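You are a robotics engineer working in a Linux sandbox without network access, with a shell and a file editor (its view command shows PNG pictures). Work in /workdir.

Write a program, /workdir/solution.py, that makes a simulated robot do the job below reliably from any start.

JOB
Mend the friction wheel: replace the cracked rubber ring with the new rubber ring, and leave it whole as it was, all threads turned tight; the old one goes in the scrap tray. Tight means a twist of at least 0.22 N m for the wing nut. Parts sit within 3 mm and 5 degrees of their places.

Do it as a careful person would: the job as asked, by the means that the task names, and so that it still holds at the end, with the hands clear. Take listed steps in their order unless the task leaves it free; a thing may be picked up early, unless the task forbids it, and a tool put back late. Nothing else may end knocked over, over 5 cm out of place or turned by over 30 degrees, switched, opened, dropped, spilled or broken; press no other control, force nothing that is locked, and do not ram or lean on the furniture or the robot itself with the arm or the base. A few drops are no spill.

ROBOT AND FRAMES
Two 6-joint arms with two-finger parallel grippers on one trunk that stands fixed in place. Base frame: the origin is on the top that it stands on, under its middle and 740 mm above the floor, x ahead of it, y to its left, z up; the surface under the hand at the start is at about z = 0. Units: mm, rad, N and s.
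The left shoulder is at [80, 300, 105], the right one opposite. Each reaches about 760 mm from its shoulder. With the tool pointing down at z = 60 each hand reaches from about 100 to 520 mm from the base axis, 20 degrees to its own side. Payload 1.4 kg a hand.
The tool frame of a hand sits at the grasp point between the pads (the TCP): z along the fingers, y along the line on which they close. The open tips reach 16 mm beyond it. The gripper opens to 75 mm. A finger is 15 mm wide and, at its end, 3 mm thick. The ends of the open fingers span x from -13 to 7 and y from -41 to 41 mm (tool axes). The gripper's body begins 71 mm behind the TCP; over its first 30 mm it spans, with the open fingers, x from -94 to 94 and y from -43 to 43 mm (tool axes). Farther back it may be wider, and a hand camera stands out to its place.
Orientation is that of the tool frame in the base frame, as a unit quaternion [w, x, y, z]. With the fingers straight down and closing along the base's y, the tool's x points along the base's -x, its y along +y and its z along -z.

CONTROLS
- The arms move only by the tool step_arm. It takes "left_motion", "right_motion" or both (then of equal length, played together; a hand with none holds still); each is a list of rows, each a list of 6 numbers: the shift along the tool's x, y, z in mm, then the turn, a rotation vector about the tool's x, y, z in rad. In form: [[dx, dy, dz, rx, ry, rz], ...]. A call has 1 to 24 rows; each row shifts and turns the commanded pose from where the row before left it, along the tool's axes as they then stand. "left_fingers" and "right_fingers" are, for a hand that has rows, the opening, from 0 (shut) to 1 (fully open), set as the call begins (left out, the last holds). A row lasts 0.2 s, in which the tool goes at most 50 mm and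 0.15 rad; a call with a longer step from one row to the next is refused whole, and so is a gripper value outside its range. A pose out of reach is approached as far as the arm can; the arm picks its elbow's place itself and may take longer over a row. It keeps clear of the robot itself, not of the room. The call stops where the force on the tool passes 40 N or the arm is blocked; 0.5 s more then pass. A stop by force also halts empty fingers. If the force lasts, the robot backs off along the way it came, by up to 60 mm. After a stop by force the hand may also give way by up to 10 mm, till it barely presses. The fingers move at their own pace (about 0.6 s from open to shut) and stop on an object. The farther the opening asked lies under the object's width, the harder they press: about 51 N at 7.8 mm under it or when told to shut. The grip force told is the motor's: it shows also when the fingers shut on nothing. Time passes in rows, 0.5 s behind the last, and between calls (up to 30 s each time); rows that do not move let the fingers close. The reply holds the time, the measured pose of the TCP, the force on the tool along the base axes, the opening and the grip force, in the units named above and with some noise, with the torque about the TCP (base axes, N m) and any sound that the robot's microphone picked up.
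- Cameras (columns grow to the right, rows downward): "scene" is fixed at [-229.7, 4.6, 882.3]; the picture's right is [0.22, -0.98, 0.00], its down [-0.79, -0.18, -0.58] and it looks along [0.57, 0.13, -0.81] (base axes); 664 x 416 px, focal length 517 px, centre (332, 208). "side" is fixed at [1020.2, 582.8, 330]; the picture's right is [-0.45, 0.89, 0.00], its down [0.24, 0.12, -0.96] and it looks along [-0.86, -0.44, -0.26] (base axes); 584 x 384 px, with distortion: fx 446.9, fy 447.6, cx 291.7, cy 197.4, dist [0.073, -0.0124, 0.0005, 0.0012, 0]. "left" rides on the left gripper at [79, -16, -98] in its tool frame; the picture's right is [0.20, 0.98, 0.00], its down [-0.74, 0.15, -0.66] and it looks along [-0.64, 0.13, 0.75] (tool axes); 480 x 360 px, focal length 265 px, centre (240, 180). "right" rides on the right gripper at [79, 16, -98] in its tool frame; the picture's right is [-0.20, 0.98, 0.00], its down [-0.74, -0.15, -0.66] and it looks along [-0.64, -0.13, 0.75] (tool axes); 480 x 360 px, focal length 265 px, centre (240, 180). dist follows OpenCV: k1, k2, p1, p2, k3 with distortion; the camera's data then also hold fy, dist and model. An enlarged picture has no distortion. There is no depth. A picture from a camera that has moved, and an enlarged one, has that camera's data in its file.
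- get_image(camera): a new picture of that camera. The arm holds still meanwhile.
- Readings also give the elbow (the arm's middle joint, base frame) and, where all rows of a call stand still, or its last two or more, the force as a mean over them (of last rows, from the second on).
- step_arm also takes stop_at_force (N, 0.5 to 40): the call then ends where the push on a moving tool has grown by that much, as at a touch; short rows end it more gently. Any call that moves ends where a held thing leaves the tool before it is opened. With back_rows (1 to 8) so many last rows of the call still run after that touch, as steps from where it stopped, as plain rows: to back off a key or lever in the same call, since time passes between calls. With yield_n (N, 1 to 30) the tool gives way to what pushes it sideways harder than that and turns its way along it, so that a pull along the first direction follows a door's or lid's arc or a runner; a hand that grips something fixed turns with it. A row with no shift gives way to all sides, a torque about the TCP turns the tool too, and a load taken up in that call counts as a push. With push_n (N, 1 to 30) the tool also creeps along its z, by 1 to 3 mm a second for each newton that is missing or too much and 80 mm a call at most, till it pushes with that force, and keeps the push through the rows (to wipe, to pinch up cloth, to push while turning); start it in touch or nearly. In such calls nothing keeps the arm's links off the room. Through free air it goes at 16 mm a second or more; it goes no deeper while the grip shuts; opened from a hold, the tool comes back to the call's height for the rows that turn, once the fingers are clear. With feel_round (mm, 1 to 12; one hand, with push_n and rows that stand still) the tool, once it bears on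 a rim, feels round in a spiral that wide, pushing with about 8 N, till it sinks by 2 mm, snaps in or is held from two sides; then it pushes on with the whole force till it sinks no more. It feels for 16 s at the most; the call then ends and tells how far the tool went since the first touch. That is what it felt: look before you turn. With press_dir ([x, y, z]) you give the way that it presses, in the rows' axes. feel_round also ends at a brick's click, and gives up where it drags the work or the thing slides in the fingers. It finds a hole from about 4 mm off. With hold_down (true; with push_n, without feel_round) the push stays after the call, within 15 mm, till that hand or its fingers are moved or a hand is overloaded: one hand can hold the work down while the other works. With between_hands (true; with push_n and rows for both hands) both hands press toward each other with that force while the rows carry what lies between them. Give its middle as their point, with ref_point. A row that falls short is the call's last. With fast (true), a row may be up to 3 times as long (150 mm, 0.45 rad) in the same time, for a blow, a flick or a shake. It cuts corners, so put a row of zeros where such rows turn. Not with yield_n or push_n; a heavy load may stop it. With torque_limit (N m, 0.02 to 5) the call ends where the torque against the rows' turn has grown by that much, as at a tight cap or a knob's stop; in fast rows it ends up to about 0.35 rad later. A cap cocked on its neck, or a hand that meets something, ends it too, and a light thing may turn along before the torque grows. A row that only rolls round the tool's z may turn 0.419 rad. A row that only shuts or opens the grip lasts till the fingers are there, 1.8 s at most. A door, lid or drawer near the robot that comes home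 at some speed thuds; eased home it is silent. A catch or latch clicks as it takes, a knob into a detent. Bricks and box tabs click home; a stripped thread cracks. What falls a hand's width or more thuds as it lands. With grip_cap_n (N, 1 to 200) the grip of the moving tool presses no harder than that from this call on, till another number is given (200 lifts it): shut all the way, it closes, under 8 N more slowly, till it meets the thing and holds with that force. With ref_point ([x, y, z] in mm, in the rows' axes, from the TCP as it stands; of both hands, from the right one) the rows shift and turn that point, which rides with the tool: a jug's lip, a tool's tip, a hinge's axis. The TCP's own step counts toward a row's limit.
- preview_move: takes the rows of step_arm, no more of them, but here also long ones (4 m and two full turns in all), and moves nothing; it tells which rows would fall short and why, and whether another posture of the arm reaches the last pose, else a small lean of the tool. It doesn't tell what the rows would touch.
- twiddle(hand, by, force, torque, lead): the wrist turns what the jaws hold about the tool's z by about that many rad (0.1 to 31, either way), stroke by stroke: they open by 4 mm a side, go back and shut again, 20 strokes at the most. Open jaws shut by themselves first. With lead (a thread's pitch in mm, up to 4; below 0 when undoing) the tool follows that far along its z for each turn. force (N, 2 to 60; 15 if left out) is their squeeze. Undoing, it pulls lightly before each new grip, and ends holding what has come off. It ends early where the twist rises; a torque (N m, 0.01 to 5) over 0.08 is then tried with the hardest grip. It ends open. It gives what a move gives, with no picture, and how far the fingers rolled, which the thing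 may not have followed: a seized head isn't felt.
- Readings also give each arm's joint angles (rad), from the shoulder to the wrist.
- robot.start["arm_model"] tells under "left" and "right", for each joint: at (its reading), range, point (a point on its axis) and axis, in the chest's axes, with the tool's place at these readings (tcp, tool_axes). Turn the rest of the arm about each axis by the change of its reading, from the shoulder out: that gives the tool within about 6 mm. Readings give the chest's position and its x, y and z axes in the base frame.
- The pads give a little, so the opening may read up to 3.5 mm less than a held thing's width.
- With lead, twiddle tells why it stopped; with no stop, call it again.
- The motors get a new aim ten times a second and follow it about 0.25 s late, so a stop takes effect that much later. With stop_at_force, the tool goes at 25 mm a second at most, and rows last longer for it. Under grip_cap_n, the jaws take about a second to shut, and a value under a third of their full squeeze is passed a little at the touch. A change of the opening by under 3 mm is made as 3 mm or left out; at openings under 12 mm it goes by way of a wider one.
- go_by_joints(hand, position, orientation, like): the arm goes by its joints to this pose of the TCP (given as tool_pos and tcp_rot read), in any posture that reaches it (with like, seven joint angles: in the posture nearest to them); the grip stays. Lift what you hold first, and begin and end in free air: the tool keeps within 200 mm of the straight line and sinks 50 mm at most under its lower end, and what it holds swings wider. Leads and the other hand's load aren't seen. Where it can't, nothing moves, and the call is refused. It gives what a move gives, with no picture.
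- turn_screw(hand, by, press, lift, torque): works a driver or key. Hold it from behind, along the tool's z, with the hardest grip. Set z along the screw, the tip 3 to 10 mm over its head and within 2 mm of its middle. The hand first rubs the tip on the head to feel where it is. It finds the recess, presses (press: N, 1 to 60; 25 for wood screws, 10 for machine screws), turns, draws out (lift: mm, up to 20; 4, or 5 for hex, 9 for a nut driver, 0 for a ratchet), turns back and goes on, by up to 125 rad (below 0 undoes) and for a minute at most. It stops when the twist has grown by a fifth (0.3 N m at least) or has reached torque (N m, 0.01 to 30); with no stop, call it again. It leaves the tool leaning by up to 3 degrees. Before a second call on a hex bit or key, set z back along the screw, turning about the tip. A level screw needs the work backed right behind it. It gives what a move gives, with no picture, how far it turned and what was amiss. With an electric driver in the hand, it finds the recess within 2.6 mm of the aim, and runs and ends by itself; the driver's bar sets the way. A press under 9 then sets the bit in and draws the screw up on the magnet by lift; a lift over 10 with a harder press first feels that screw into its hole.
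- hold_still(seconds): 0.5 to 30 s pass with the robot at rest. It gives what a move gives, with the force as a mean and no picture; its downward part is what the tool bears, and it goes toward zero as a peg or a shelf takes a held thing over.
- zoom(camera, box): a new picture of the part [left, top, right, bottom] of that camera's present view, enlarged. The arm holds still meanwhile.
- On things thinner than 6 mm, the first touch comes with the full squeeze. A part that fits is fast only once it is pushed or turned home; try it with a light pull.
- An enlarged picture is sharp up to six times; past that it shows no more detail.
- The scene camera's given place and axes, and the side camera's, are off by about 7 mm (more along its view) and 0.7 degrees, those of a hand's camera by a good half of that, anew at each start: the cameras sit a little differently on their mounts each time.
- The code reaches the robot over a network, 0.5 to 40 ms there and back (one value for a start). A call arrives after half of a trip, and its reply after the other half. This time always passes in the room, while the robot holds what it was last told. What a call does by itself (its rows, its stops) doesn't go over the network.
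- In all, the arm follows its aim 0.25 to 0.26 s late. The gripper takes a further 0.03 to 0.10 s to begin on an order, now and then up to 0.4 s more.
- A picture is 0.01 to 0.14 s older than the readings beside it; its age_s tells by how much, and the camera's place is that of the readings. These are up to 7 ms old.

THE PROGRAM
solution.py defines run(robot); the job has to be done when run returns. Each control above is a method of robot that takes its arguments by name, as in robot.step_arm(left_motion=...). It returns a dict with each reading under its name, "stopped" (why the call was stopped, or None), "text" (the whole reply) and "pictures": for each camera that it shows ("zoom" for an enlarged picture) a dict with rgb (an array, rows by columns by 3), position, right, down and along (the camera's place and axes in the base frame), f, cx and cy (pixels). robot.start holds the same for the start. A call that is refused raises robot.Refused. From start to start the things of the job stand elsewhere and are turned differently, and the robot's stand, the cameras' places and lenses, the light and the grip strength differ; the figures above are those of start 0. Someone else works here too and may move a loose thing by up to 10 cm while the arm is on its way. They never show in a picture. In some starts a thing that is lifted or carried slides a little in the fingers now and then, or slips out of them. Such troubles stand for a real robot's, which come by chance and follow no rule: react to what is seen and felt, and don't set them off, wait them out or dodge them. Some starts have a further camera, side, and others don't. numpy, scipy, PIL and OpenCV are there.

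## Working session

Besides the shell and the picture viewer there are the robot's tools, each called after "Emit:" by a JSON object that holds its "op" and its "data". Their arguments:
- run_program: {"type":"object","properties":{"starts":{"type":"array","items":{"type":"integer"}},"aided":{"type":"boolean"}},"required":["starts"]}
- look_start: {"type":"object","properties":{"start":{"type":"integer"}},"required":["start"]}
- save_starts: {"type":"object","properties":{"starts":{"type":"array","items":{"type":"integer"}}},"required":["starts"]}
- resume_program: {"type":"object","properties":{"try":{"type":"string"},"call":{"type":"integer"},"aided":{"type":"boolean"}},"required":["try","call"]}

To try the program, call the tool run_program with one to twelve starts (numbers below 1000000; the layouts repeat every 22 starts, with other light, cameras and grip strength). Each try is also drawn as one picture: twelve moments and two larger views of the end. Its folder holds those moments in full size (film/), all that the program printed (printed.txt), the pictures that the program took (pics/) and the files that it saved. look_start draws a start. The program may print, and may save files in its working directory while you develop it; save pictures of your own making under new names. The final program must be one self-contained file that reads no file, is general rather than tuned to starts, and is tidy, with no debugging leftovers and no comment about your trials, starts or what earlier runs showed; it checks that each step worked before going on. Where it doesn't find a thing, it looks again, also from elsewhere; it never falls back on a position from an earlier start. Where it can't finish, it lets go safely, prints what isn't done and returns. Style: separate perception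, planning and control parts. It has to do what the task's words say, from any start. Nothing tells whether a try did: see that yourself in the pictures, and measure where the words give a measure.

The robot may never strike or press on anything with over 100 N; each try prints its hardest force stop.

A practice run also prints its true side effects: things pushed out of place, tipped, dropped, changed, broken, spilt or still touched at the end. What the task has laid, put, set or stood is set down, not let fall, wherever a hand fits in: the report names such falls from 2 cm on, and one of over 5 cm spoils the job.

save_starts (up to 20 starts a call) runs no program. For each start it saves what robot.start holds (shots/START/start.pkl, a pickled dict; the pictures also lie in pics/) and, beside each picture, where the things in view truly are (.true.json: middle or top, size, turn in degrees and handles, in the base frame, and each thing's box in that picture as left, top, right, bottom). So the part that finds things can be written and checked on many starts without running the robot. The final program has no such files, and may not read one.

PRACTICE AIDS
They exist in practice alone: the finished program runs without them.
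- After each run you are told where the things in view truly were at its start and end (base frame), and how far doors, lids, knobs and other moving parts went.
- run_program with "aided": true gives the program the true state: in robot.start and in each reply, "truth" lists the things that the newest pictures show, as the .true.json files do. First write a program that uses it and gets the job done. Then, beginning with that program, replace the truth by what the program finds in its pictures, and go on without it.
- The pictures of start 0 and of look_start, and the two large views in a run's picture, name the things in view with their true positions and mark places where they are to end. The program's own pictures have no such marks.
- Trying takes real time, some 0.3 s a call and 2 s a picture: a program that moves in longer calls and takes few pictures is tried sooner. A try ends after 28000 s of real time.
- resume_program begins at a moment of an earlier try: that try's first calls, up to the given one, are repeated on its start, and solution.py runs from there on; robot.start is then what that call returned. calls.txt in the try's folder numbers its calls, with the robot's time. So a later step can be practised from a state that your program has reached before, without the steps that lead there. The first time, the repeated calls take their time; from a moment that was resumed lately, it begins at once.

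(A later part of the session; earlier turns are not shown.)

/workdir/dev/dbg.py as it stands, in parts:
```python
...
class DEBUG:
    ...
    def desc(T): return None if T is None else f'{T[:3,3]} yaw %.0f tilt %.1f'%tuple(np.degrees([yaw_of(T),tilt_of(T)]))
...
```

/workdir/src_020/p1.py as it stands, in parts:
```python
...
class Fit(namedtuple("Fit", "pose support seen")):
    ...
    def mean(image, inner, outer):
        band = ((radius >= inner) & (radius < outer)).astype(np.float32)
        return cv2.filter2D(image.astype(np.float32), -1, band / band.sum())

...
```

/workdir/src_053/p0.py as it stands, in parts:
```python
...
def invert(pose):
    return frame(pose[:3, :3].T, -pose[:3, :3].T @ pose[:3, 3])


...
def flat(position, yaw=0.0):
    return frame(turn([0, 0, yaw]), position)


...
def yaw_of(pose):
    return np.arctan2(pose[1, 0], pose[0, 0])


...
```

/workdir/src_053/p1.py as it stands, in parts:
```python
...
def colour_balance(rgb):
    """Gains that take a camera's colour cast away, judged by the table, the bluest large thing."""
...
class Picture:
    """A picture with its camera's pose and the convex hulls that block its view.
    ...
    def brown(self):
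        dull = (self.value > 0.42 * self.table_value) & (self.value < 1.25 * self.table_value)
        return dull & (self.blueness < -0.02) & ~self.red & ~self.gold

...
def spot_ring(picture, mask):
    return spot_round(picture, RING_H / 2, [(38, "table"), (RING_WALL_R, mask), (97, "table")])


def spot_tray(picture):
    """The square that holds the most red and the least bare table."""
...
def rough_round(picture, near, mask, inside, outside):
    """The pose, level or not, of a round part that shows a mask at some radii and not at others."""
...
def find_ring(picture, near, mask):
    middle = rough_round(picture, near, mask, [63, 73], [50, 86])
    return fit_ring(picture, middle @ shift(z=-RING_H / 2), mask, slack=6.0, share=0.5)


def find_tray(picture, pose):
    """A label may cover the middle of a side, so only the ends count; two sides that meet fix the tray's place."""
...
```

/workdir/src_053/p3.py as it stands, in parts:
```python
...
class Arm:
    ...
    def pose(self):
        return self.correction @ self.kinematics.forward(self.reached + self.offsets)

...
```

View /workdir/runs/053_start200/film.png

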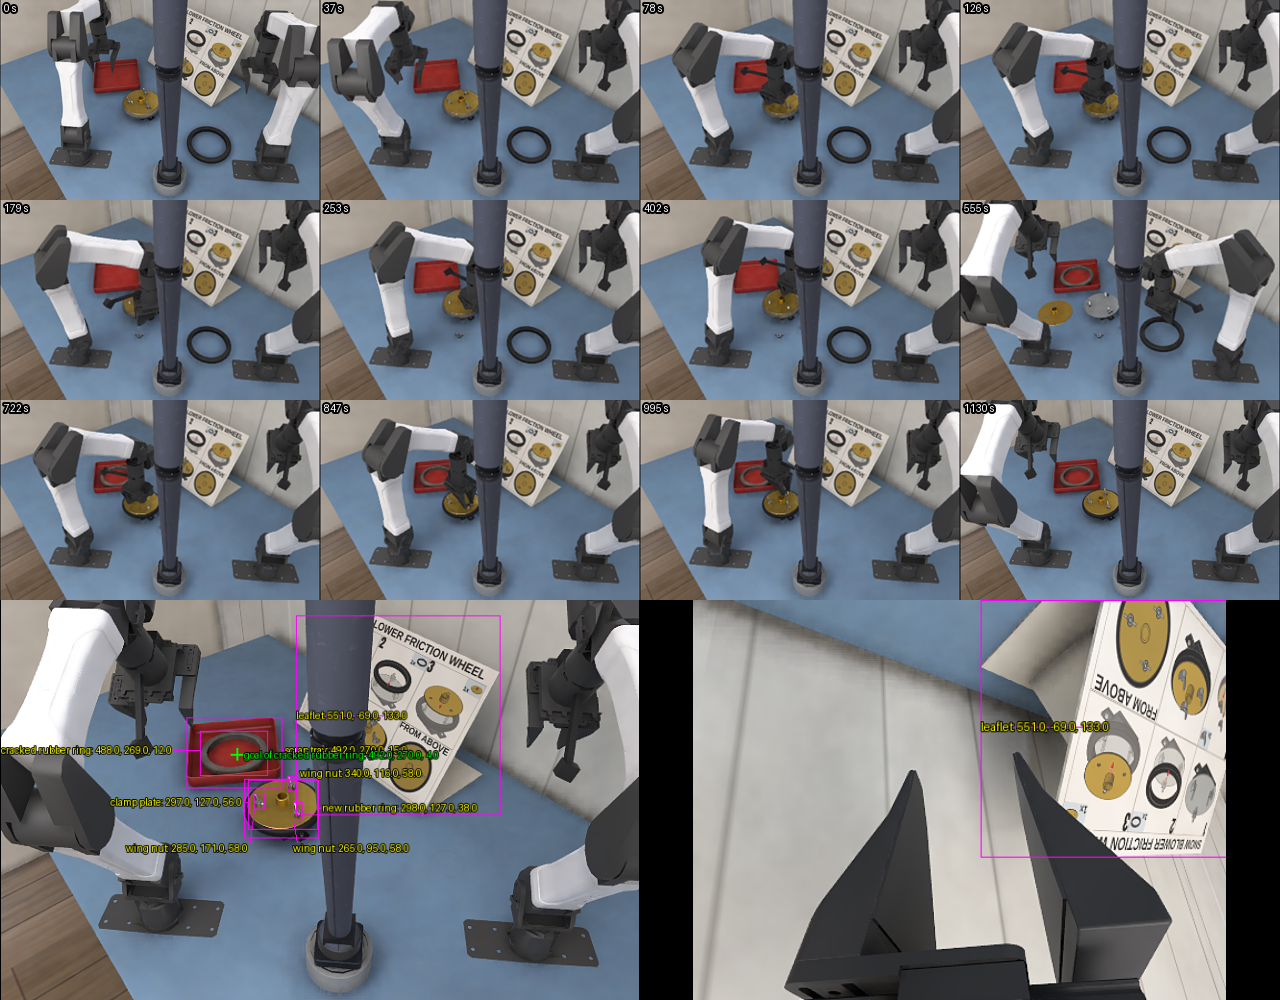

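Emit:
{"op": "run_program", "data": {"starts": [209,210,211,212,213,214,215,216,217,218,219,220]}}

```text
start 209: the program ran to its end; ended at 1031 s after 556 calls; force stops 0; side effects: none; picture: runs/054_start209/film.png
truly, at the start (base frame, mm): new rubber ring middle [301.0, 294.0, 8.0], turned 139.0 degrees; clamp plate middle [332.0, 163.0, 56.0], turned -135.0 degrees; wing nut middle [301.0, 131.0, 59.0], turned -135.0 degrees; wing nut middle [376.0, 151.0, 59.0], turned -135.0 degrees; wing nut middle [321.0, 206.0, 59.0], turned -135.0 degrees; cracked rubber ring middle [332.0, 163.0, 38.0], turned -135.0 degrees; scrap top [572.0, 349.0, 4.0], turned -148.0 degrees; scrap tray middle [572.0, 349.0, 15.0], turned -148.0 degrees; leaflet middle [577.0, -24.0, 133.0], turned -141.0 degrees
truly, at the end (base frame, mm): new rubber ring middle [333.0, 163.0, 38.0], turned 107.0 degrees; clamp plate middle [333.0, 163.0, 56.0], turned -135.0 degrees; wing nut middle [301.0, 131.0, 58.0], turned 35.0 degrees; wing nut middle [376.0, 151.0, 58.0], turned 53.0 degrees; wing nut middle [321.0, 206.0, 58.0], turned -140.0 degrees; cracked rubber ring middle [569.0, 353.0, 12.0], turned -162.0 degrees; scrap top [572.0, 349.0, 4.0], turned -148.0 degrees; scrap tray middle [572.0, 349.0, 15.0], turned -148.0 degrees

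start 210: the program ran to its end; ended at 1019 s after 563 calls; force stops 0; side effects: none; picture: runs/054_start210/film.png
truly, at the start (base frame, mm): new rubber ring middle [205.0, 28.0, 8.0], turned -14.0 degrees; clamp plate middle [403.0, 233.0, 56.0], turned -135.0 degrees; wing nut middle [371.0, 202.0, 59.0], turned -135.0 degrees; wing nut middle [447.0, 222.0, 59.0], turned -135.0 degrees; wing nut middle [391.0, 277.0, 59.0], turned -135.0 degrees; cracked rubber ring middle [403.0, 233.0, 38.0], turned -135.0 degrees; scrap top [595.0, 374.0, 4.0], turned -107.0 degrees; scrap tray middle [595.0, 374.0, 15.0], turned -107.0 degrees; leaflet middle [679.0, 77.0, 133.0], turned -132.0 degrees
truly, at the end (base frame, mm): new rubber ring middle [403.0, 233.0, 38.0], turned 21.0 degrees; clamp plate middle [404.0, 233.0, 56.0], turned -135.0 degrees; wing nut middle [371.0, 202.0, 58.0], turned -139.0 degrees; wing nut middle [447.0, 222.0, 58.0], turned -128.0 degrees; wing nut middle [391.0, 277.0, 58.0], turned -115.0 degrees; cracked rubber ring middle [589.0, 373.0, 12.0], turned -66.0 degrees; scrap top [595.0, 374.0, 4.0], turned -107.0 degrees; scrap tray middle [595.0, 374.0, 15.0], turned -107.0 degrees

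start 211: the program ran to its end; ended at 1053 s after 596 calls; force stops 0; side effects: none; picture: runs/054_start211/film.png
truly, at the start (base frame, mm): new rubber ring middle [256.0, 250.0, 8.0], turned 76.0 degrees; clamp plate middle [368.0, 127.0, 56.0], turned -135.0 degrees; wing nut middle [336.0, 95.0, 59.0], turned -135.0 degrees; wing nut middle [411.0, 116.0, 59.0], turned -135.0 degrees; wing nut middle [356.0, 171.0, 59.0], turned -135.0 degrees; cracked rubber ring middle [368.0, 127.0, 38.0], turned -135.0 degrees; scrap top [514.0, 309.0, 4.0], turned -135.0 degrees; scrap tray middle [514.0, 309.0, 15.0], turned -135.0 degrees; leaflet middle [618.0, -14.0, 133.0], turned -116.0 degrees
truly, at the end (base frame, mm): new rubber ring middle [369.0, 127.0, 38.0], turned 58.0 degrees; clamp plate middle [368.0, 128.0, 56.0], turned -135.0 degrees; wing nut middle [336.0, 95.0, 58.0], turned 27.0 degrees; wing nut middle [411.0, 116.0, 58.0], turned -64.0 degrees; wing nut middle [356.0, 171.0, 58.0], turned 47.0 degrees; cracked rubber ring middle [514.0, 312.0, 12.0], turned -82.0 degrees; scrap top [514.0, 309.0, 4.0], turned -135.0 degrees; scrap tray middle [514.0, 309.0, 15.0], turned -135.0 degrees
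Trying again, as the plate slipped out of the fingers.
Trying again, as the plate slipped out of the fingers.

start 212: the program ran to its end; ended at 1036 s after 569 calls; force stops 0; side effects: none; picture: runs/054_start212/film.png
truly, at the start (base frame, mm): new rubber ring middle [207.0, -81.0, 8.0], turned 91.0 degrees; clamp plate middle [332.0, 92.0, 56.0], turned -135.0 degrees; wing nut middle [301.0, 60.0, 59.0], turned -135.0 degrees; wing nut middle [376.0, 80.0, 59.0], turned -135.0 degrees; wing nut middle [321.0, 135.0, 59.0], turned -135.0 degrees; cracked rubber ring middle [332.0, 92.0, 38.0], turned -135.0 degrees; scrap top [599.0, 260.0, 4.0], turned -146.0 degrees; scrap tray middle [599.0, 260.0, 15.0], turned -146.0 degrees; leaflet middle [624.0, -67.0, 133.0], turned -137.0 degrees
truly, at the end (base frame, mm): new rubber ring middle [333.0, 92.0, 38.0], turned 125.0 degrees; clamp plate middle [333.0, 92.0, 56.0], turned -135.0 degrees; wing nut middle [301.0, 60.0, 58.0], turned 16.0 degrees; wing nut middle [376.0, 80.0, 58.0], turned 27.0 degrees; wing nut middle [321.0, 135.0, 58.0], turned -146.0 degrees; cracked rubber ring middle [595.0, 269.0, 12.0], turned -162.0 degrees; scrap top [599.0, 260.0, 4.0], turned -146.0 degrees; scrap tray middle [599.0, 260.0, 15.0], turned -146.0 degrees

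start 213: the program ran to its end; ended at 1086 s after 583 calls; force stops 0; side effects: none; picture: runs/054_start213/film.png
truly, at the start (base frame, mm): new rubber ring middle [208.0, 21.0, 8.0], turned 40.0 degrees; clamp plate middle [368.0, 127.0, 56.0], turned -135.0 degrees; wing nut middle [336.0, 95.0, 59.0], turned -135.0 degrees; wing nut middle [411.0, 116.0, 59.0], turned -135.0 degrees; wing nut middle [356.0, 171.0, 59.0], turned -135.0 degrees; cracked rubber ring middle [368.0, 127.0, 38.0], turned -135.0 degrees; scrap top [565.0, 226.0, 4.0], turned -141.0 degrees; scrap tray middle [565.0, 226.0, 15.0], turned -141.0 degrees; leaflet middle [652.0, -32.0, 133.0], turned -131.0 degrees
truly, at the end (base frame, mm): new rubber ring middle [368.0, 128.0, 38.0], turned 64.0 degrees; clamp plate middle [368.0, 127.0, 56.0], turned -135.0 degrees; wing nut middle [336.0, 95.0, 58.0], turned 28.0 degrees; wing nut middle [411.0, 116.0, 58.0], turned -99.0 degrees; wing nut middle [356.0, 171.0, 58.0], turned -145.0 degrees; cracked rubber ring middle [558.0, 228.0, 12.0], turned -94.0 degrees; scrap top [565.0, 226.0, 4.0], turned -141.0 degrees; scrap tray middle [565.0, 226.0, 15.0], turned -141.0 degrees

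start 214: the program ran to its end; ended at 1041 s after 557 calls; force stops 0; side effects: none; picture: runs/054_start214/film.png
truly, at the start (base frame, mm): new rubber ring middle [207.0, 28.0, 8.0], turned -159.0 degrees; clamp plate middle [438.0, 198.0, 56.0], turned -135.0 degrees; wing nut middle [407.0, 166.0, 59.0], turned -135.0 degrees; wing nut middle [482.0, 186.0, 59.0], turned -135.0 degrees; wing nut middle [427.0, 241.0, 59.0], turned -135.0 degrees; cracked rubber ring middle [438.0, 198.0, 38.0], turned -135.0 degrees; scrap top [591.0, 418.0, 4.0], turned -124.0 degrees; scrap tray middle [591.0, 418.0, 15.0], turned -124.0 degrees; leaflet middle [658.0, 8.0, 133.0], turned -130.0 degrees
truly, at the end (base frame, mm): new rubber ring middle [438.0, 198.0, 38.0], turned -129.0 degrees; clamp plate middle [439.0, 198.0, 56.0], turned -135.0 degrees; wing nut middle [407.0, 166.0, 58.0], turned -139.0 degrees; wing nut middle [482.0, 186.0, 58.0], turned -126.0 degrees; wing nut middle [427.0, 241.0, 58.0], turned -120.0 degrees; cracked rubber ring middle [589.0, 419.0, 12.0], turned -77.0 degrees; scrap top [591.0, 418.0, 4.0], turned -124.0 degrees; scrap tray middle [591.0, 418.0, 15.0], turned -124.0 degrees

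start 215: the program ran to its end; ended at 1068 s after 574 calls; force stops 0; side effects: none; picture: runs/054_start215/film.png
truly, at the start (base frame, mm): new rubber ring middle [255.0, -23.0, 8.0], turned -18.0 degrees; clamp plate middle [403.0, 163.0, 56.0], turned -135.0 degrees; wing nut middle [371.0, 131.0, 59.0], turned -135.0 degrees; wing nut middle [447.0, 151.0, 59.0], turned -135.0 degrees; wing nut middle [391.0, 206.0, 59.0], turned -135.0 degrees; cracked rubber ring middle [403.0, 163.0, 38.0], turned -135.0 degrees; scrap top [534.0, 366.0, 4.0], turned -122.0 degrees; scrap tray middle [534.0, 366.0, 15.0], turned -122.0 degrees; leaflet middle [679.0, -44.0, 133.0], turned -133.0 degrees
truly, at the end (base frame, mm): new rubber ring middle [404.0, 163.0, 38.0], turned 10.0 degrees; clamp plate middle [402.0, 163.0, 56.0], turned -135.0 degrees; wing nut middle [371.0, 131.0, 58.0], turned 37.0 degrees; wing nut middle [447.0, 151.0, 58.0], turned 59.0 degrees; wing nut middle [391.0, 206.0, 58.0], turned 97.0 degrees; cracked rubber ring middle [527.0, 366.0, 12.0], turned -134.0 degrees; scrap top [534.0, 366.0, 4.0], turned -122.0 degrees; scrap tray middle [534.0, 366.0, 15.0], turned -122.0 degrees
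Trying again, as the nut 2 slipped out of the fingers.

start 216: the program ran to its end; ended at 1040 s after 563 calls; force stops 0; side effects: none; picture: runs/054_start216/film.png
truly, at the start (base frame, mm): new rubber ring middle [149.0, -97.0, 8.0], turned 80.0 degrees; clamp plate middle [368.0, 127.0, 56.0], turned -135.0 degrees; wing nut middle [336.0, 95.0, 59.0], turned -135.0 degrees; wing nut middle [411.0, 116.0, 59.0], turned -135.0 degrees; wing nut middle [356.0, 171.0, 59.0], turned -135.0 degrees; cracked rubber ring middle [368.0, 127.0, 38.0], turned -135.0 degrees; scrap top [583.0, 258.0, 4.0], turned -112.0 degrees; scrap tray middle [583.0, 258.0, 15.0], turned -112.0 degrees; leaflet middle [585.0, -110.0, 133.0], turned -135.0 degrees
truly, at the end (base frame, mm): new rubber ring middle [368.0, 128.0, 38.0], turned 120.0 degrees; clamp plate middle [368.0, 127.0, 56.0], turned -135.0 degrees; wing nut middle [336.0, 95.0, 58.0], turned 16.0 degrees; wing nut middle [411.0, 116.0, 58.0], turned 44.0 degrees; wing nut middle [356.0, 171.0, 58.0], turned 45.0 degrees; cracked rubber ring middle [580.0, 261.0, 12.0], turned -68.0 degrees; scrap top [583.0, 258.0, 4.0], turned -112.0 degrees; leaflet middle [585.0, -110.0, 133.0], turned -135.0 degrees; scrap tray middle [583.0, 258.0, 15.0], turned -112.0 degrees
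Trying again, as the cracked ring doesn't lie in the tray.

start 217: the program ran to its end; ended at 1062 s after 580 calls; force stops 0; side effects: none; picture: runs/054_start217/film.png
truly, at the start (base frame, mm): new rubber ring middle [203.0, -47.0, 8.0], turned 174.0 degrees; clamp plate middle [368.0, 127.0, 56.0], turned -135.0 degrees; wing nut middle [336.0, 95.0, 59.0], turned -135.0 degrees; wing nut middle [411.0, 116.0, 59.0], turned -135.0 degrees; wing nut middle [356.0, 171.0, 59.0], turned -135.0 degrees; cracked rubber ring middle [368.0, 127.0, 38.0], turned -135.0 degrees; scrap top [594.0, 274.0, 4.0], turned -131.0 degrees; scrap tray middle [594.0, 274.0, 15.0], turned -131.0 degrees; leaflet middle [652.0, -16.0, 133.0], turned -139.0 degrees
truly, at the end (base frame, mm): new rubber ring middle [369.0, 127.0, 38.0], turned -156.0 degrees; clamp plate middle [368.0, 128.0, 56.0], turned -135.0 degrees; wing nut middle [336.0, 95.0, 58.0], turned 17.0 degrees; wing nut middle [411.0, 116.0, 58.0], turned 42.0 degrees; wing nut middle [356.0, 171.0, 58.0], turned 40.0 degrees; cracked rubber ring middle [590.0, 274.0, 12.0], turned -90.0 degrees; scrap top [594.0, 274.0, 4.0], turned -131.0 degrees; scrap tray middle [594.0, 274.0, 15.0], turned -131.0 degrees

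start 218: the program ran to its end; ended at 1085 s after 608 calls; force stops 0; side effects: none; picture: runs/054_start218/film.png
truly, at the start (base frame, mm): new rubber ring middle [252.0, -234.0, 8.0], turned 130.0 degrees; clamp plate middle [368.0, 127.0, 56.0], turned -135.0 degrees; wing nut middle [336.0, 95.0, 59.0], turned -135.0 degrees; wing nut middle [411.0, 116.0, 59.0], turned -135.0 degrees; wing nut middle [356.0, 171.0, 59.0], turned -135.0 degrees; cracked rubber ring middle [368.0, 127.0, 38.0], turned -135.0 degrees; scrap top [518.0, 392.0, 4.0], turned -162.0 degrees; scrap tray middle [518.0, 392.0, 15.0], turned -162.0 degrees; leaflet middle [599.0, -9.0, 133.0], turned -117.0 degrees
truly, at the end (base frame, mm): new rubber ring middle [369.0, 127.0, 38.0], turned -162.0 degrees; clamp plate middle [368.0, 127.0, 56.0], turned -135.0 degrees; wing nut middle [336.0, 95.0, 58.0], turned 23.0 degrees; wing nut middle [411.0, 116.0, 58.0], turned 37.0 degrees; wing nut middle [356.0, 171.0, 58.0], turned 38.0 degrees; cracked rubber ring middle [519.0, 394.0, 12.0], turned -175.0 degrees; scrap top [518.0, 392.0, 4.0], turned -162.0 degrees; scrap tray middle [518.0, 392.0, 15.0], turned -162.0 degrees

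start 219: the program ran to its end; ended at 1115 s after 603 calls; force stops 0; side effects: none; picture: runs/054_start219/film.png
truly, at the start (base frame, mm): new rubber ring middle [558.0, -378.0, 8.0], turned 67.0 degrees; clamp plate middle [368.0, -127.0, 56.0], turned -45.0 degrees; wing nut middle [400.0, -159.0, 59.0], turned -45.0 degrees; wing nut middle [379.0, -84.0, 59.0], turned -45.0 degrees; wing nut middle [324.0, -139.0, 59.0], turned -45.0 degrees; cracked rubber ring middle [368.0, -127.0, 38.0], turned -45.0 degrees; scrap top [260.0, 81.0, 4.0], turned -35.0 degrees; scrap tray middle [260.0, 81.0, 15.0], turned -35.0 degrees; leaflet middle [625.0, 66.0, 133.0], turned -49.0 degrees
truly, at the end (base frame, mm): new rubber ring middle [369.0, -128.0, 38.0], turned 97.0 degrees; clamp plate middle [368.0, -128.0, 56.0], turned -45.0 degrees; wing nut middle [400.0, -159.0, 58.0], turned 92.0 degrees; wing nut middle [379.0, -84.0, 58.0], turned -90.0 degrees; wing nut middle [324.0, -139.0, 58.0], turned -83.0 degrees; cracked rubber ring middle [262.0, 76.0, 12.0], turned -70.0 degrees; scrap top [260.0, 81.0, 4.0], turned -35.0 degrees; scrap tray middle [260.0, 81.0, 15.0], turned -35.0 degrees

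start 220: the program ran to its end; ended at 1066 s after 593 calls; force stops 0; side effects: none; picture: runs/054_start220/film.png
truly, at the start (base frame, mm): new rubber ring middle [258.0, -267.0, 8.0], turned 77.0 degrees; clamp plate middle [332.0, 92.0, 56.0], turned -135.0 degrees; wing nut middle [301.0, 60.0, 59.0], turned -135.0 degrees; wing nut middle [376.0, 80.0, 59.0], turned -135.0 degrees; wing nut middle [321.0, 135.0, 59.0], turned -135.0 degrees; cracked rubber ring middle [332.0, 92.0, 38.0], turned -135.0 degrees; scrap top [446.0, 331.0, 4.0], turned -147.0 degrees; scrap tray middle [446.0, 331.0, 15.0], turned -147.0 degrees; leaflet middle [606.0, -34.0, 133.0], turned -135.0 degrees
truly, at the end (base frame, mm): new rubber ring middle [334.0, 91.0, 38.0], turned 171.0 degrees; clamp plate middle [333.0, 91.0, 56.0], turned -135.0 degrees; wing nut middle [301.0, 60.0, 58.0], turned 10.0 degrees; wing nut middle [376.0, 80.0, 58.0], turned 22.0 degrees; wing nut middle [321.0, 135.0, 58.0], turned 35.0 degrees; cracked rubber ring middle [445.0, 334.0, 12.0], turned -103.0 degrees; scrap top [446.0, 331.0, 4.0], turned -147.0 degrees; scrap tray middle [446.0, 331.0, 15.0], turned -147.0 degrees
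Trying again, as the old ring slipped out of the fingers.
```

```bash
cd /workdir && ls runs/054_start216/pics | grep png | tr '\n' ' ' | cut -c1-2500; echo; grep -n "get_image\|zoom" runs/054_start216/calls.txt | awk '$1+0>205 && $1+0<275' | tr '\n' ';'; cat dev/mods.py
```

```text
000_left.png 000_right.png 000_scene.png 000_side.png 005_zoom.png 007_left.png 009_zoom.png 012_zoom.png 014_zoom.png 017_zoom.png 019_zoom.png 022_zoom.png 025_left.png 027_left.png 030_left.png 032_left.png 034_left.png 037_left.png 039_zoom.png 043_zoom.png 045_zoom.png 091_zoom.png 107_zoom.png 110_zoom.png 113_zoom.png 116_zoom.png 155_zoom.png 169_zoom.png 172_zoom.png 176_zoom.png 178_zoom.png 215_zoom.png 230_zoom.png 233_left.png 235_left.png 240_left.png 256_left.png 258_left.png 260_left.png 262_left.png 271_left.png 273_left.png 289_left.png 291_left.png 293_left.png 296_left.png 298_left.png 300_left.png 308_left.png 331_left.png 333_left.png 335_left.png 346_left.png 360_left.png 362_zoom.png 365_zoom.png 373_zoom.png 375_zoom.png 379_zoom.png 433_zoom.png 436_zoom.png 443_zoom.png 446_zoom.png 449_zoom.png 499_zoom.png 503_zoom.png 510_zoom.png 511_zoom.png 514_zoom.png 561_zoom.png 563_zoom.png 575_zoom.png 577_zoom.png 601_zoom.png 603_zoom.png 614_left.png 

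215:215 451.6 s get_image;217:217 453.7 s get_image;219:219 456.2 s get_image;221:221 458.9 s get_image;229:229 468.3 s get_image;231:231 472.2 s get_image;247:247 486.9 s get_image;249:249 489.2 s get_image;251:251 491.5 s get_image;253:253 494.1 s get_image;255:255 498.8 s get_image;257:257 501.4 s get_image;265:265 512.7 s get_image;import pickle,sys,json,glob,os
import numpy as np
exec(open("/workdir/dev/dbg.py").read())
for f in sorted(glob.glob('/workdir/src/p*.py')): exec(compile(open(f).read(),f,'exec'))
np.set_printoptions(precision=2,suppress=True,linewidth=200)
def pics(run,side='left'):
    L=pickle.load(open(f'/workdir/runs/{run}/log.pkl','rb'));N=pickle.load(open(f'/workdir/runs/{run}/notes.pkl','rb'))
    out=[]
    for n in N:
        i,pose,tool,op=n[:4]
        bal=n[4] if len(n)>4 else colour_balance(pickle.load(open('/workdir/shots/14/start.pkl','rb'))['pictures']['left']['rgb'])
        raw=list(L[i][2]['pictures'].values())[0]
        p=Picture(raw,bal,pose,gripper_hulls(tool,op));p.tool=tool;p.index=i;p.truth=L[i][2].get('truth');out.append(p)
    return out
def ck(run,name): return pickle.load(open(f'/workdir/runs/{run}/ck_{name}.pkl','rb'))[1]
def draw(p,items,scale=2):
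    im=cv2.resize(p.rgb[...,::-1],None,fx=scale,fy=scale,interpolation=cv2.INTER_CUBIC)
    for pts,col in items:
        pts=np.asarray(pts,float);uv=(p.project(pts) if pts.shape[-1]==3 else pts)
        for u in np.clip((uv.reshape(-1,2)+.5)*scale-.5,-99,9999): cv2.circle(im,(int(u[0]*8),int(u[1]*8)),8,col,-1,cv2.LINE_AA,3)
    return im
def drawfit(scale=2):
    p,pose,os_=DEBUG.fit
    return draw(p,[(apply(pose,o.points),(0,0,255)) for o in os_],scale)
def grid(ims,cols,out='/workdir/dev/a.png'):
    h=max(i.shape[0] for i in ims);w=max(i.shape[1] for i in ims)
    M=np.zeros(((len(ims)+cols-1)//cols*h,cols*w,3),np.uint8)
    for k,i in enumerate(ims): M[k//cols*h:k//cols*h+i.shape[0],k%cols*w:k%cols*w+i.shape[1]]=i
    cv2.imwrite(out,M)
def shot(s):
    S=pickle.load(open(f'/workdir/shots/{s}/start.pkl','rb'))
    T={t['name']:t for c in glob.glob(f'/workdir/shots/{s}/pics/*.true.json') for t in json.load(open(c))['things']}
    return S,T
```

```bash
cd /workdir && python - <<'E'
import cv2,numpy as np
ims=[]
for n in (256,258,260,262,271,273,289,291,293,296,298,300):
    im=cv2.imread('runs/054_start216/pics/%03d_left.png'%n);cv2.putText(im,str(n),(5,22),0,0.8,(0,255,255),2);ims.append(im)
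cv2.imwrite('dev/a.png',np.vstack([np.hstack(ims[k:k+3]) for k in range(0,12,3)]))
E
```

```text
(no output)
```

View /workdir/dev/a.png

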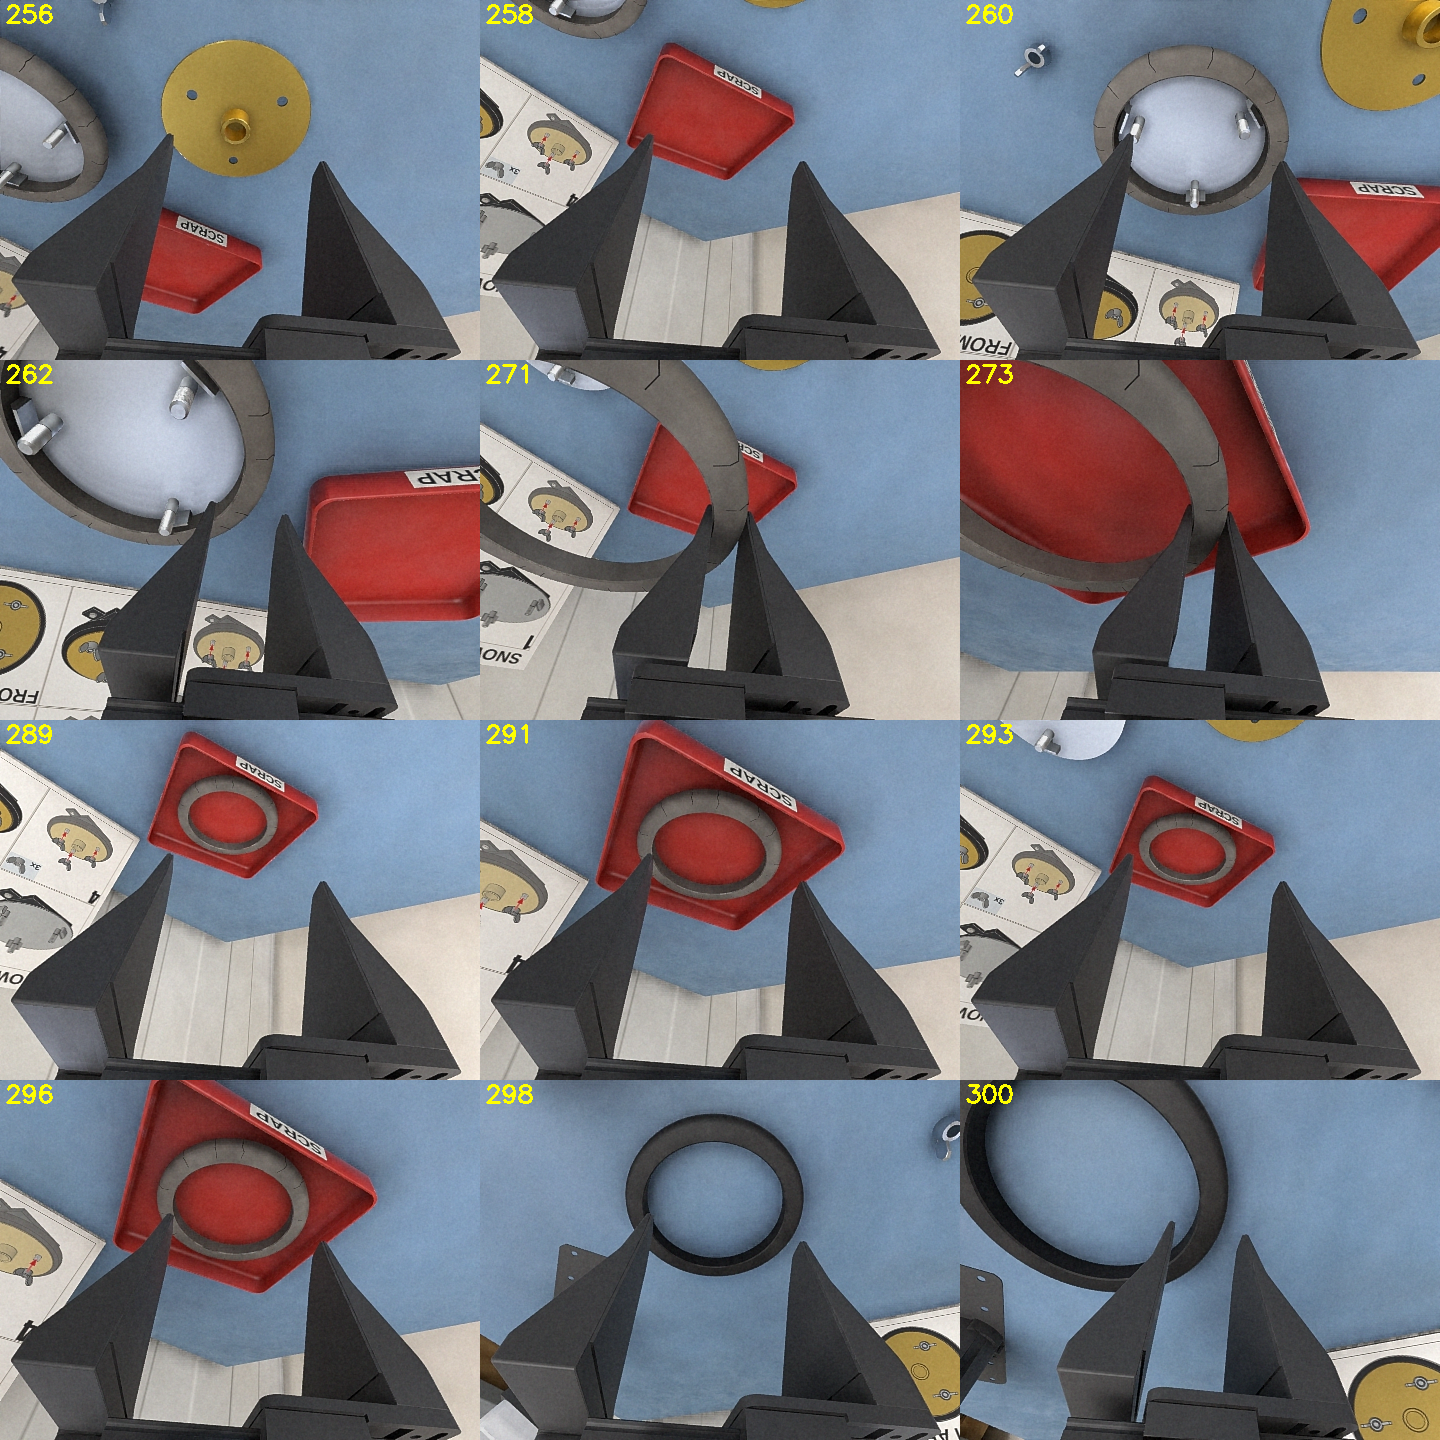

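```bash
cd /workdir && python - <<'E'
exec(open('dev/mods.py').read())
from PIL import Image
def load(n):
    j=json.load(open(f'runs/054_start216/pics/{n}.json'));j=dict(j);j['rgb']=np.array(Image.open(f'runs/054_start216/pics/{n}.png').convert('RGB'));return j
r0=load('000_left');print({k:v for k,v in r0.items() if k!='rgb'})
bal=colour_balance(r0['rgb'])
def pic(n):
    r=load(n)
    for k in ('position','right','down','along'): assert k in r
    return Picture(r,bal)
for t,n in (('289_left','291_left'),('293_left','296_left')):
    p=pic(t);tray=find_tray(p,spot_tray(p).pose);print('tray',DEBUG.desc(tray))
    p=pic(n);s=spot_ring(p,'brown');print(n,'spot %.2f'%s.score,s.pose[:3,3],'brown share %.3f'%p.brown.mean())
    for d in ([0,0],[8,0],[-8,0],[0,8],[0,-8]):
        near=flat([580+d[0],261+d[1],4]);m=rough_round(p,near,'brown',[63,73],[50,86])
        print('  rough',DEBUG.desc(m),'| fit',DEBUG.desc(find_ring(p,near,'brown')))
E
```

```text
{'position': [321.1, 280.2, 203.6], 'right': [-0.2033, 0.9791, -0.0009], 'down': [0.7476, 0.1559, 0.6457], 'along': [0.6324, 0.1306, -0.7636], 'f': 265.2, 'cx': 240.0, 'cy': 180.0, 'age_s': 0.042}
tray [591.19 250.47  17.53] yaw 66 tilt 3.8
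291_left spot 0.03 [655.  90.   0.] brown share 0.161
  rough [593.29 258.23  34.58] yaw 0 tilt 5.1 | fit [589.72 258.3   25.54] yaw 0 tilt 4.7
  rough [593.33 258.29  34.19] yaw 0 tilt 5.2 | fit [589.75 258.3   25.52] yaw 0 tilt 4.7
  rough [593.11 258.2   35.01] yaw 0 tilt 5.0 | fit [589.74 258.29  25.52] yaw 0 tilt 4.8
  rough [593.09 258.29  34.66] yaw 0 tilt 5.0 | fit [589.72 258.29  25.54] yaw 0 tilt 4.8
  rough [592.99 258.03  34.62] yaw 0 tilt 5.1 | fit [589.73 258.29  25.55] yaw 0 tilt 4.8
tray None
296_left spot 0.03 [645.  95.   0.] brown share 0.154
  rough [591.56 257.67  33.17] yaw 0 tilt 3.6 | fit [589.46 257.98  23.55] yaw 0 tilt 4.5
  rough [591.44 257.68  32.69] yaw 0 tilt 3.9 | fit [589.45 257.98  23.55] yaw 0 tilt 4.5
  rough [591.21 257.61  33.19] yaw 0 tilt 3.6 | fit [589.43 257.98  23.57] yaw 0 tilt 4.5
  rough [590.79 257.62  33.49] yaw 0 tilt 3.5 | fit [589.44 257.98  23.56] yaw 0 tilt 4.5
  rough [591.11 257.66  33.53] yaw 0 tilt 3.6 | fit [589.46 257.98  23.55] yaw 0 tilt 4.5
```

```bash
cd /workdir && python - <<'E'
import glob,re,numpy as np
R=[]
for f in sorted(glob.glob('runs/0[345]*/out.txt')):
    if f<'runs/038': continue
    L=open(f).read().split('\n');seen=False
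    for i,l in enumerate(L):
        if 'put old ring gap' in l: seen=True
        m=re.search(r'lies at \[([^\]]+)\] ([\d.]+)',l)
        if m and seen:
            R.append((f.split('/')[1],np.array(m.group(1).split(),float),float(m.group(2))));seen=False
A=np.array([np.r_[r[1],r[2]] for r in R]);print(len(A));print('mean',A.mean(0).round(1),'sd',A.std(0).round(1),'min',A.min(0).round(1),'max',A.max(0).round(1))
for r in sorted(R,key=lambda r:-max(abs(r[1][2])/14,r[2]/4.6,abs(r[1][:2]).max()/28))[:6]: print(r)
E
```

```text
84
mean [0.3 1.6 3.6 0.6] sd [1.6 1.6 1.8 0.4] min [-4.6 -3.  -1.1  0.1] max [4.7 5.2 7.  1.9]
('052_start196', array([ 2.7, -1.9,  7. ]), 0.9271143767238985)
('043_start158', array([-3.2,  2.7,  6.8]), 0.5322414105186074)
('038_start112', array([-1.9,  1.3,  6.6]), 1.2673500838394611)
('041_start136', array([-0.8,  1. ,  6.5]), 0.30880502947373056)
('051_start174', array([ 0.8, -0.9,  6.5]), 0.8830421132908567)
('040_start134', array([-0.9,  0.7,  6.4]), 1.0873391955898333)
```

```bash
cd /workdir && for n in 025 027 258 271 289 291 293 296; do echo -n "$n "; python -c "
import json;j=json.load(open('runs/054_start216/pics/${n}_left.json'));print(j['position'],j['along'],j['age_s'])"; done; sed -n 243,258p runs/054_start216/calls.txt | tr '\n' ';'; echo; python - <<'E'
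exec(open('dev/mods.py').read())
from PIL import Image
def load(n):
    j=json.load(open(f'runs/054_start216/pics/{n}.json'));j['rgb']=np.array(Image.open(f'runs/054_start216/pics/{n}.png').convert('RGB'));return j
bal=colour_balance(load('000_left')['rgb'])
# put the raw camera poses right by the truth of the ring, then see what the tray fit makes of each picture
p=Picture(load('291_left'),bal);seen=find_ring(p,flat([580,261,4]),'brown')
fix=flat([580,261,4],yaw_of(seen))@invert(seen)
for n in ('258_left','289_left','293_left'):
    q=Picture(load(n),bal);q.pose=fix@q.pose
    s=spot_tray(q);print(n,'spot %.2f'%s.score,DEBUG.desc(s.pose),'| tray',DEBUG.desc(find_tray(q,s.pose)),'| ring',DEBUG.desc(find_ring(q,flat([580,261,4]),'brown')))
q=Picture(load('296_left'),bal);q.pose=fix@q.pose;print('296 ring',DEBUG.desc(find_ring(q,flat([580,261,4]),'brown')))
E
```

```text
025 [268.6, 274.4, 301.6] [0.9055, 0.0161, -0.4239] 0.025
027 [209.8, 254.6, 261.6] [0.4221, 0.6649, -0.6162] 0.026
258 [264.7, 274.0, 301.2] [0.8921, 0.0279, -0.4511] 0.052
271 [269.9, 277.7, 298.7] [0.8843, 0.0169, -0.4667] 0.038
289 [269.6, 275.4, 307.2] [0.9068, 0.0298, -0.4206] 0.044
291 [367.0, 267.9, 215.4] [0.8633, 0.0278, -0.5039] 0.042
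293 [258.0, 273.2, 298.1] [0.8848, 0.0189, -0.4655] 0.023
296 [387.8, 263.9, 217.4] [0.8402, 0.0268, -0.5416] 0.048
243 481.2 s step_arm;244 482.3 s step_arm;245 484.2 s step_arm;246 486.9 s step_arm;247 486.9 s get_image;248 489.2 s step_arm;249 489.2 s get_image;250 491.5 s step_arm;251 491.5 s get_image;252 494.1 s step_arm;253 494.1 s get_image;254 498.8 s step_arm;255 498.8 s get_image;256 501.4 s step_arm;257 501.4 s get_image;258 503.1 s step_arm;
258_left spot 0.97 [610. 255.   0.] yaw 65 tilt 0.0 | tray [589.15 252.62   7.35] yaw 67 tilt 0.3 | ring None
289_left spot 0.73 [585. 255.   0.] yaw 65 tilt 0.0 | tray [580.93 253.39  -4.39] yaw 67 tilt 0.9 | ring [576.18 256.23   3.6 ] yaw 0 tilt 1.5
293_left spot 0.72 [610. 255.   0.] yaw 65 tilt 0.0 | tray [589.17 252.23   7.59] yaw 67 tilt 0.4 | ring [584.65 255.18  14.7 ] yaw -0 tilt 0.1
296 ring [579.56 260.74   2.05] yaw -0 tilt 0.3
```

```bash
cd /workdir && cmp solution.py solution_053_final.py && cmp solution.py runs/054_start220/solution.py && echo "same as the tried build" && grep -c DEBUG solution.py; grep -H . runs/05[34]_*/printed.txt
```

```text
same as the tried build
0
runs/053_start198/printed.txt:Trying again, as the new ring isn't where it was.
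runs/053_start200/printed.txt:Trying again, as the new ring isn't where it was.
runs/053_start203/printed.txt:Trying again, as the new ring isn't where it was.
runs/054_start211/printed.txt:Trying again, as the plate slipped out of the fingers.
runs/054_start211/printed.txt:Trying again, as the plate slipped out of the fingers.
runs/054_start215/printed.txt:Trying again, as the nut 2 slipped out of the fingers.
runs/054_start216/printed.txt:Trying again, as the cracked ring doesn't lie in the tray.
runs/054_start220/printed.txt:Trying again, as the old ring slipped out of the fingers.
```

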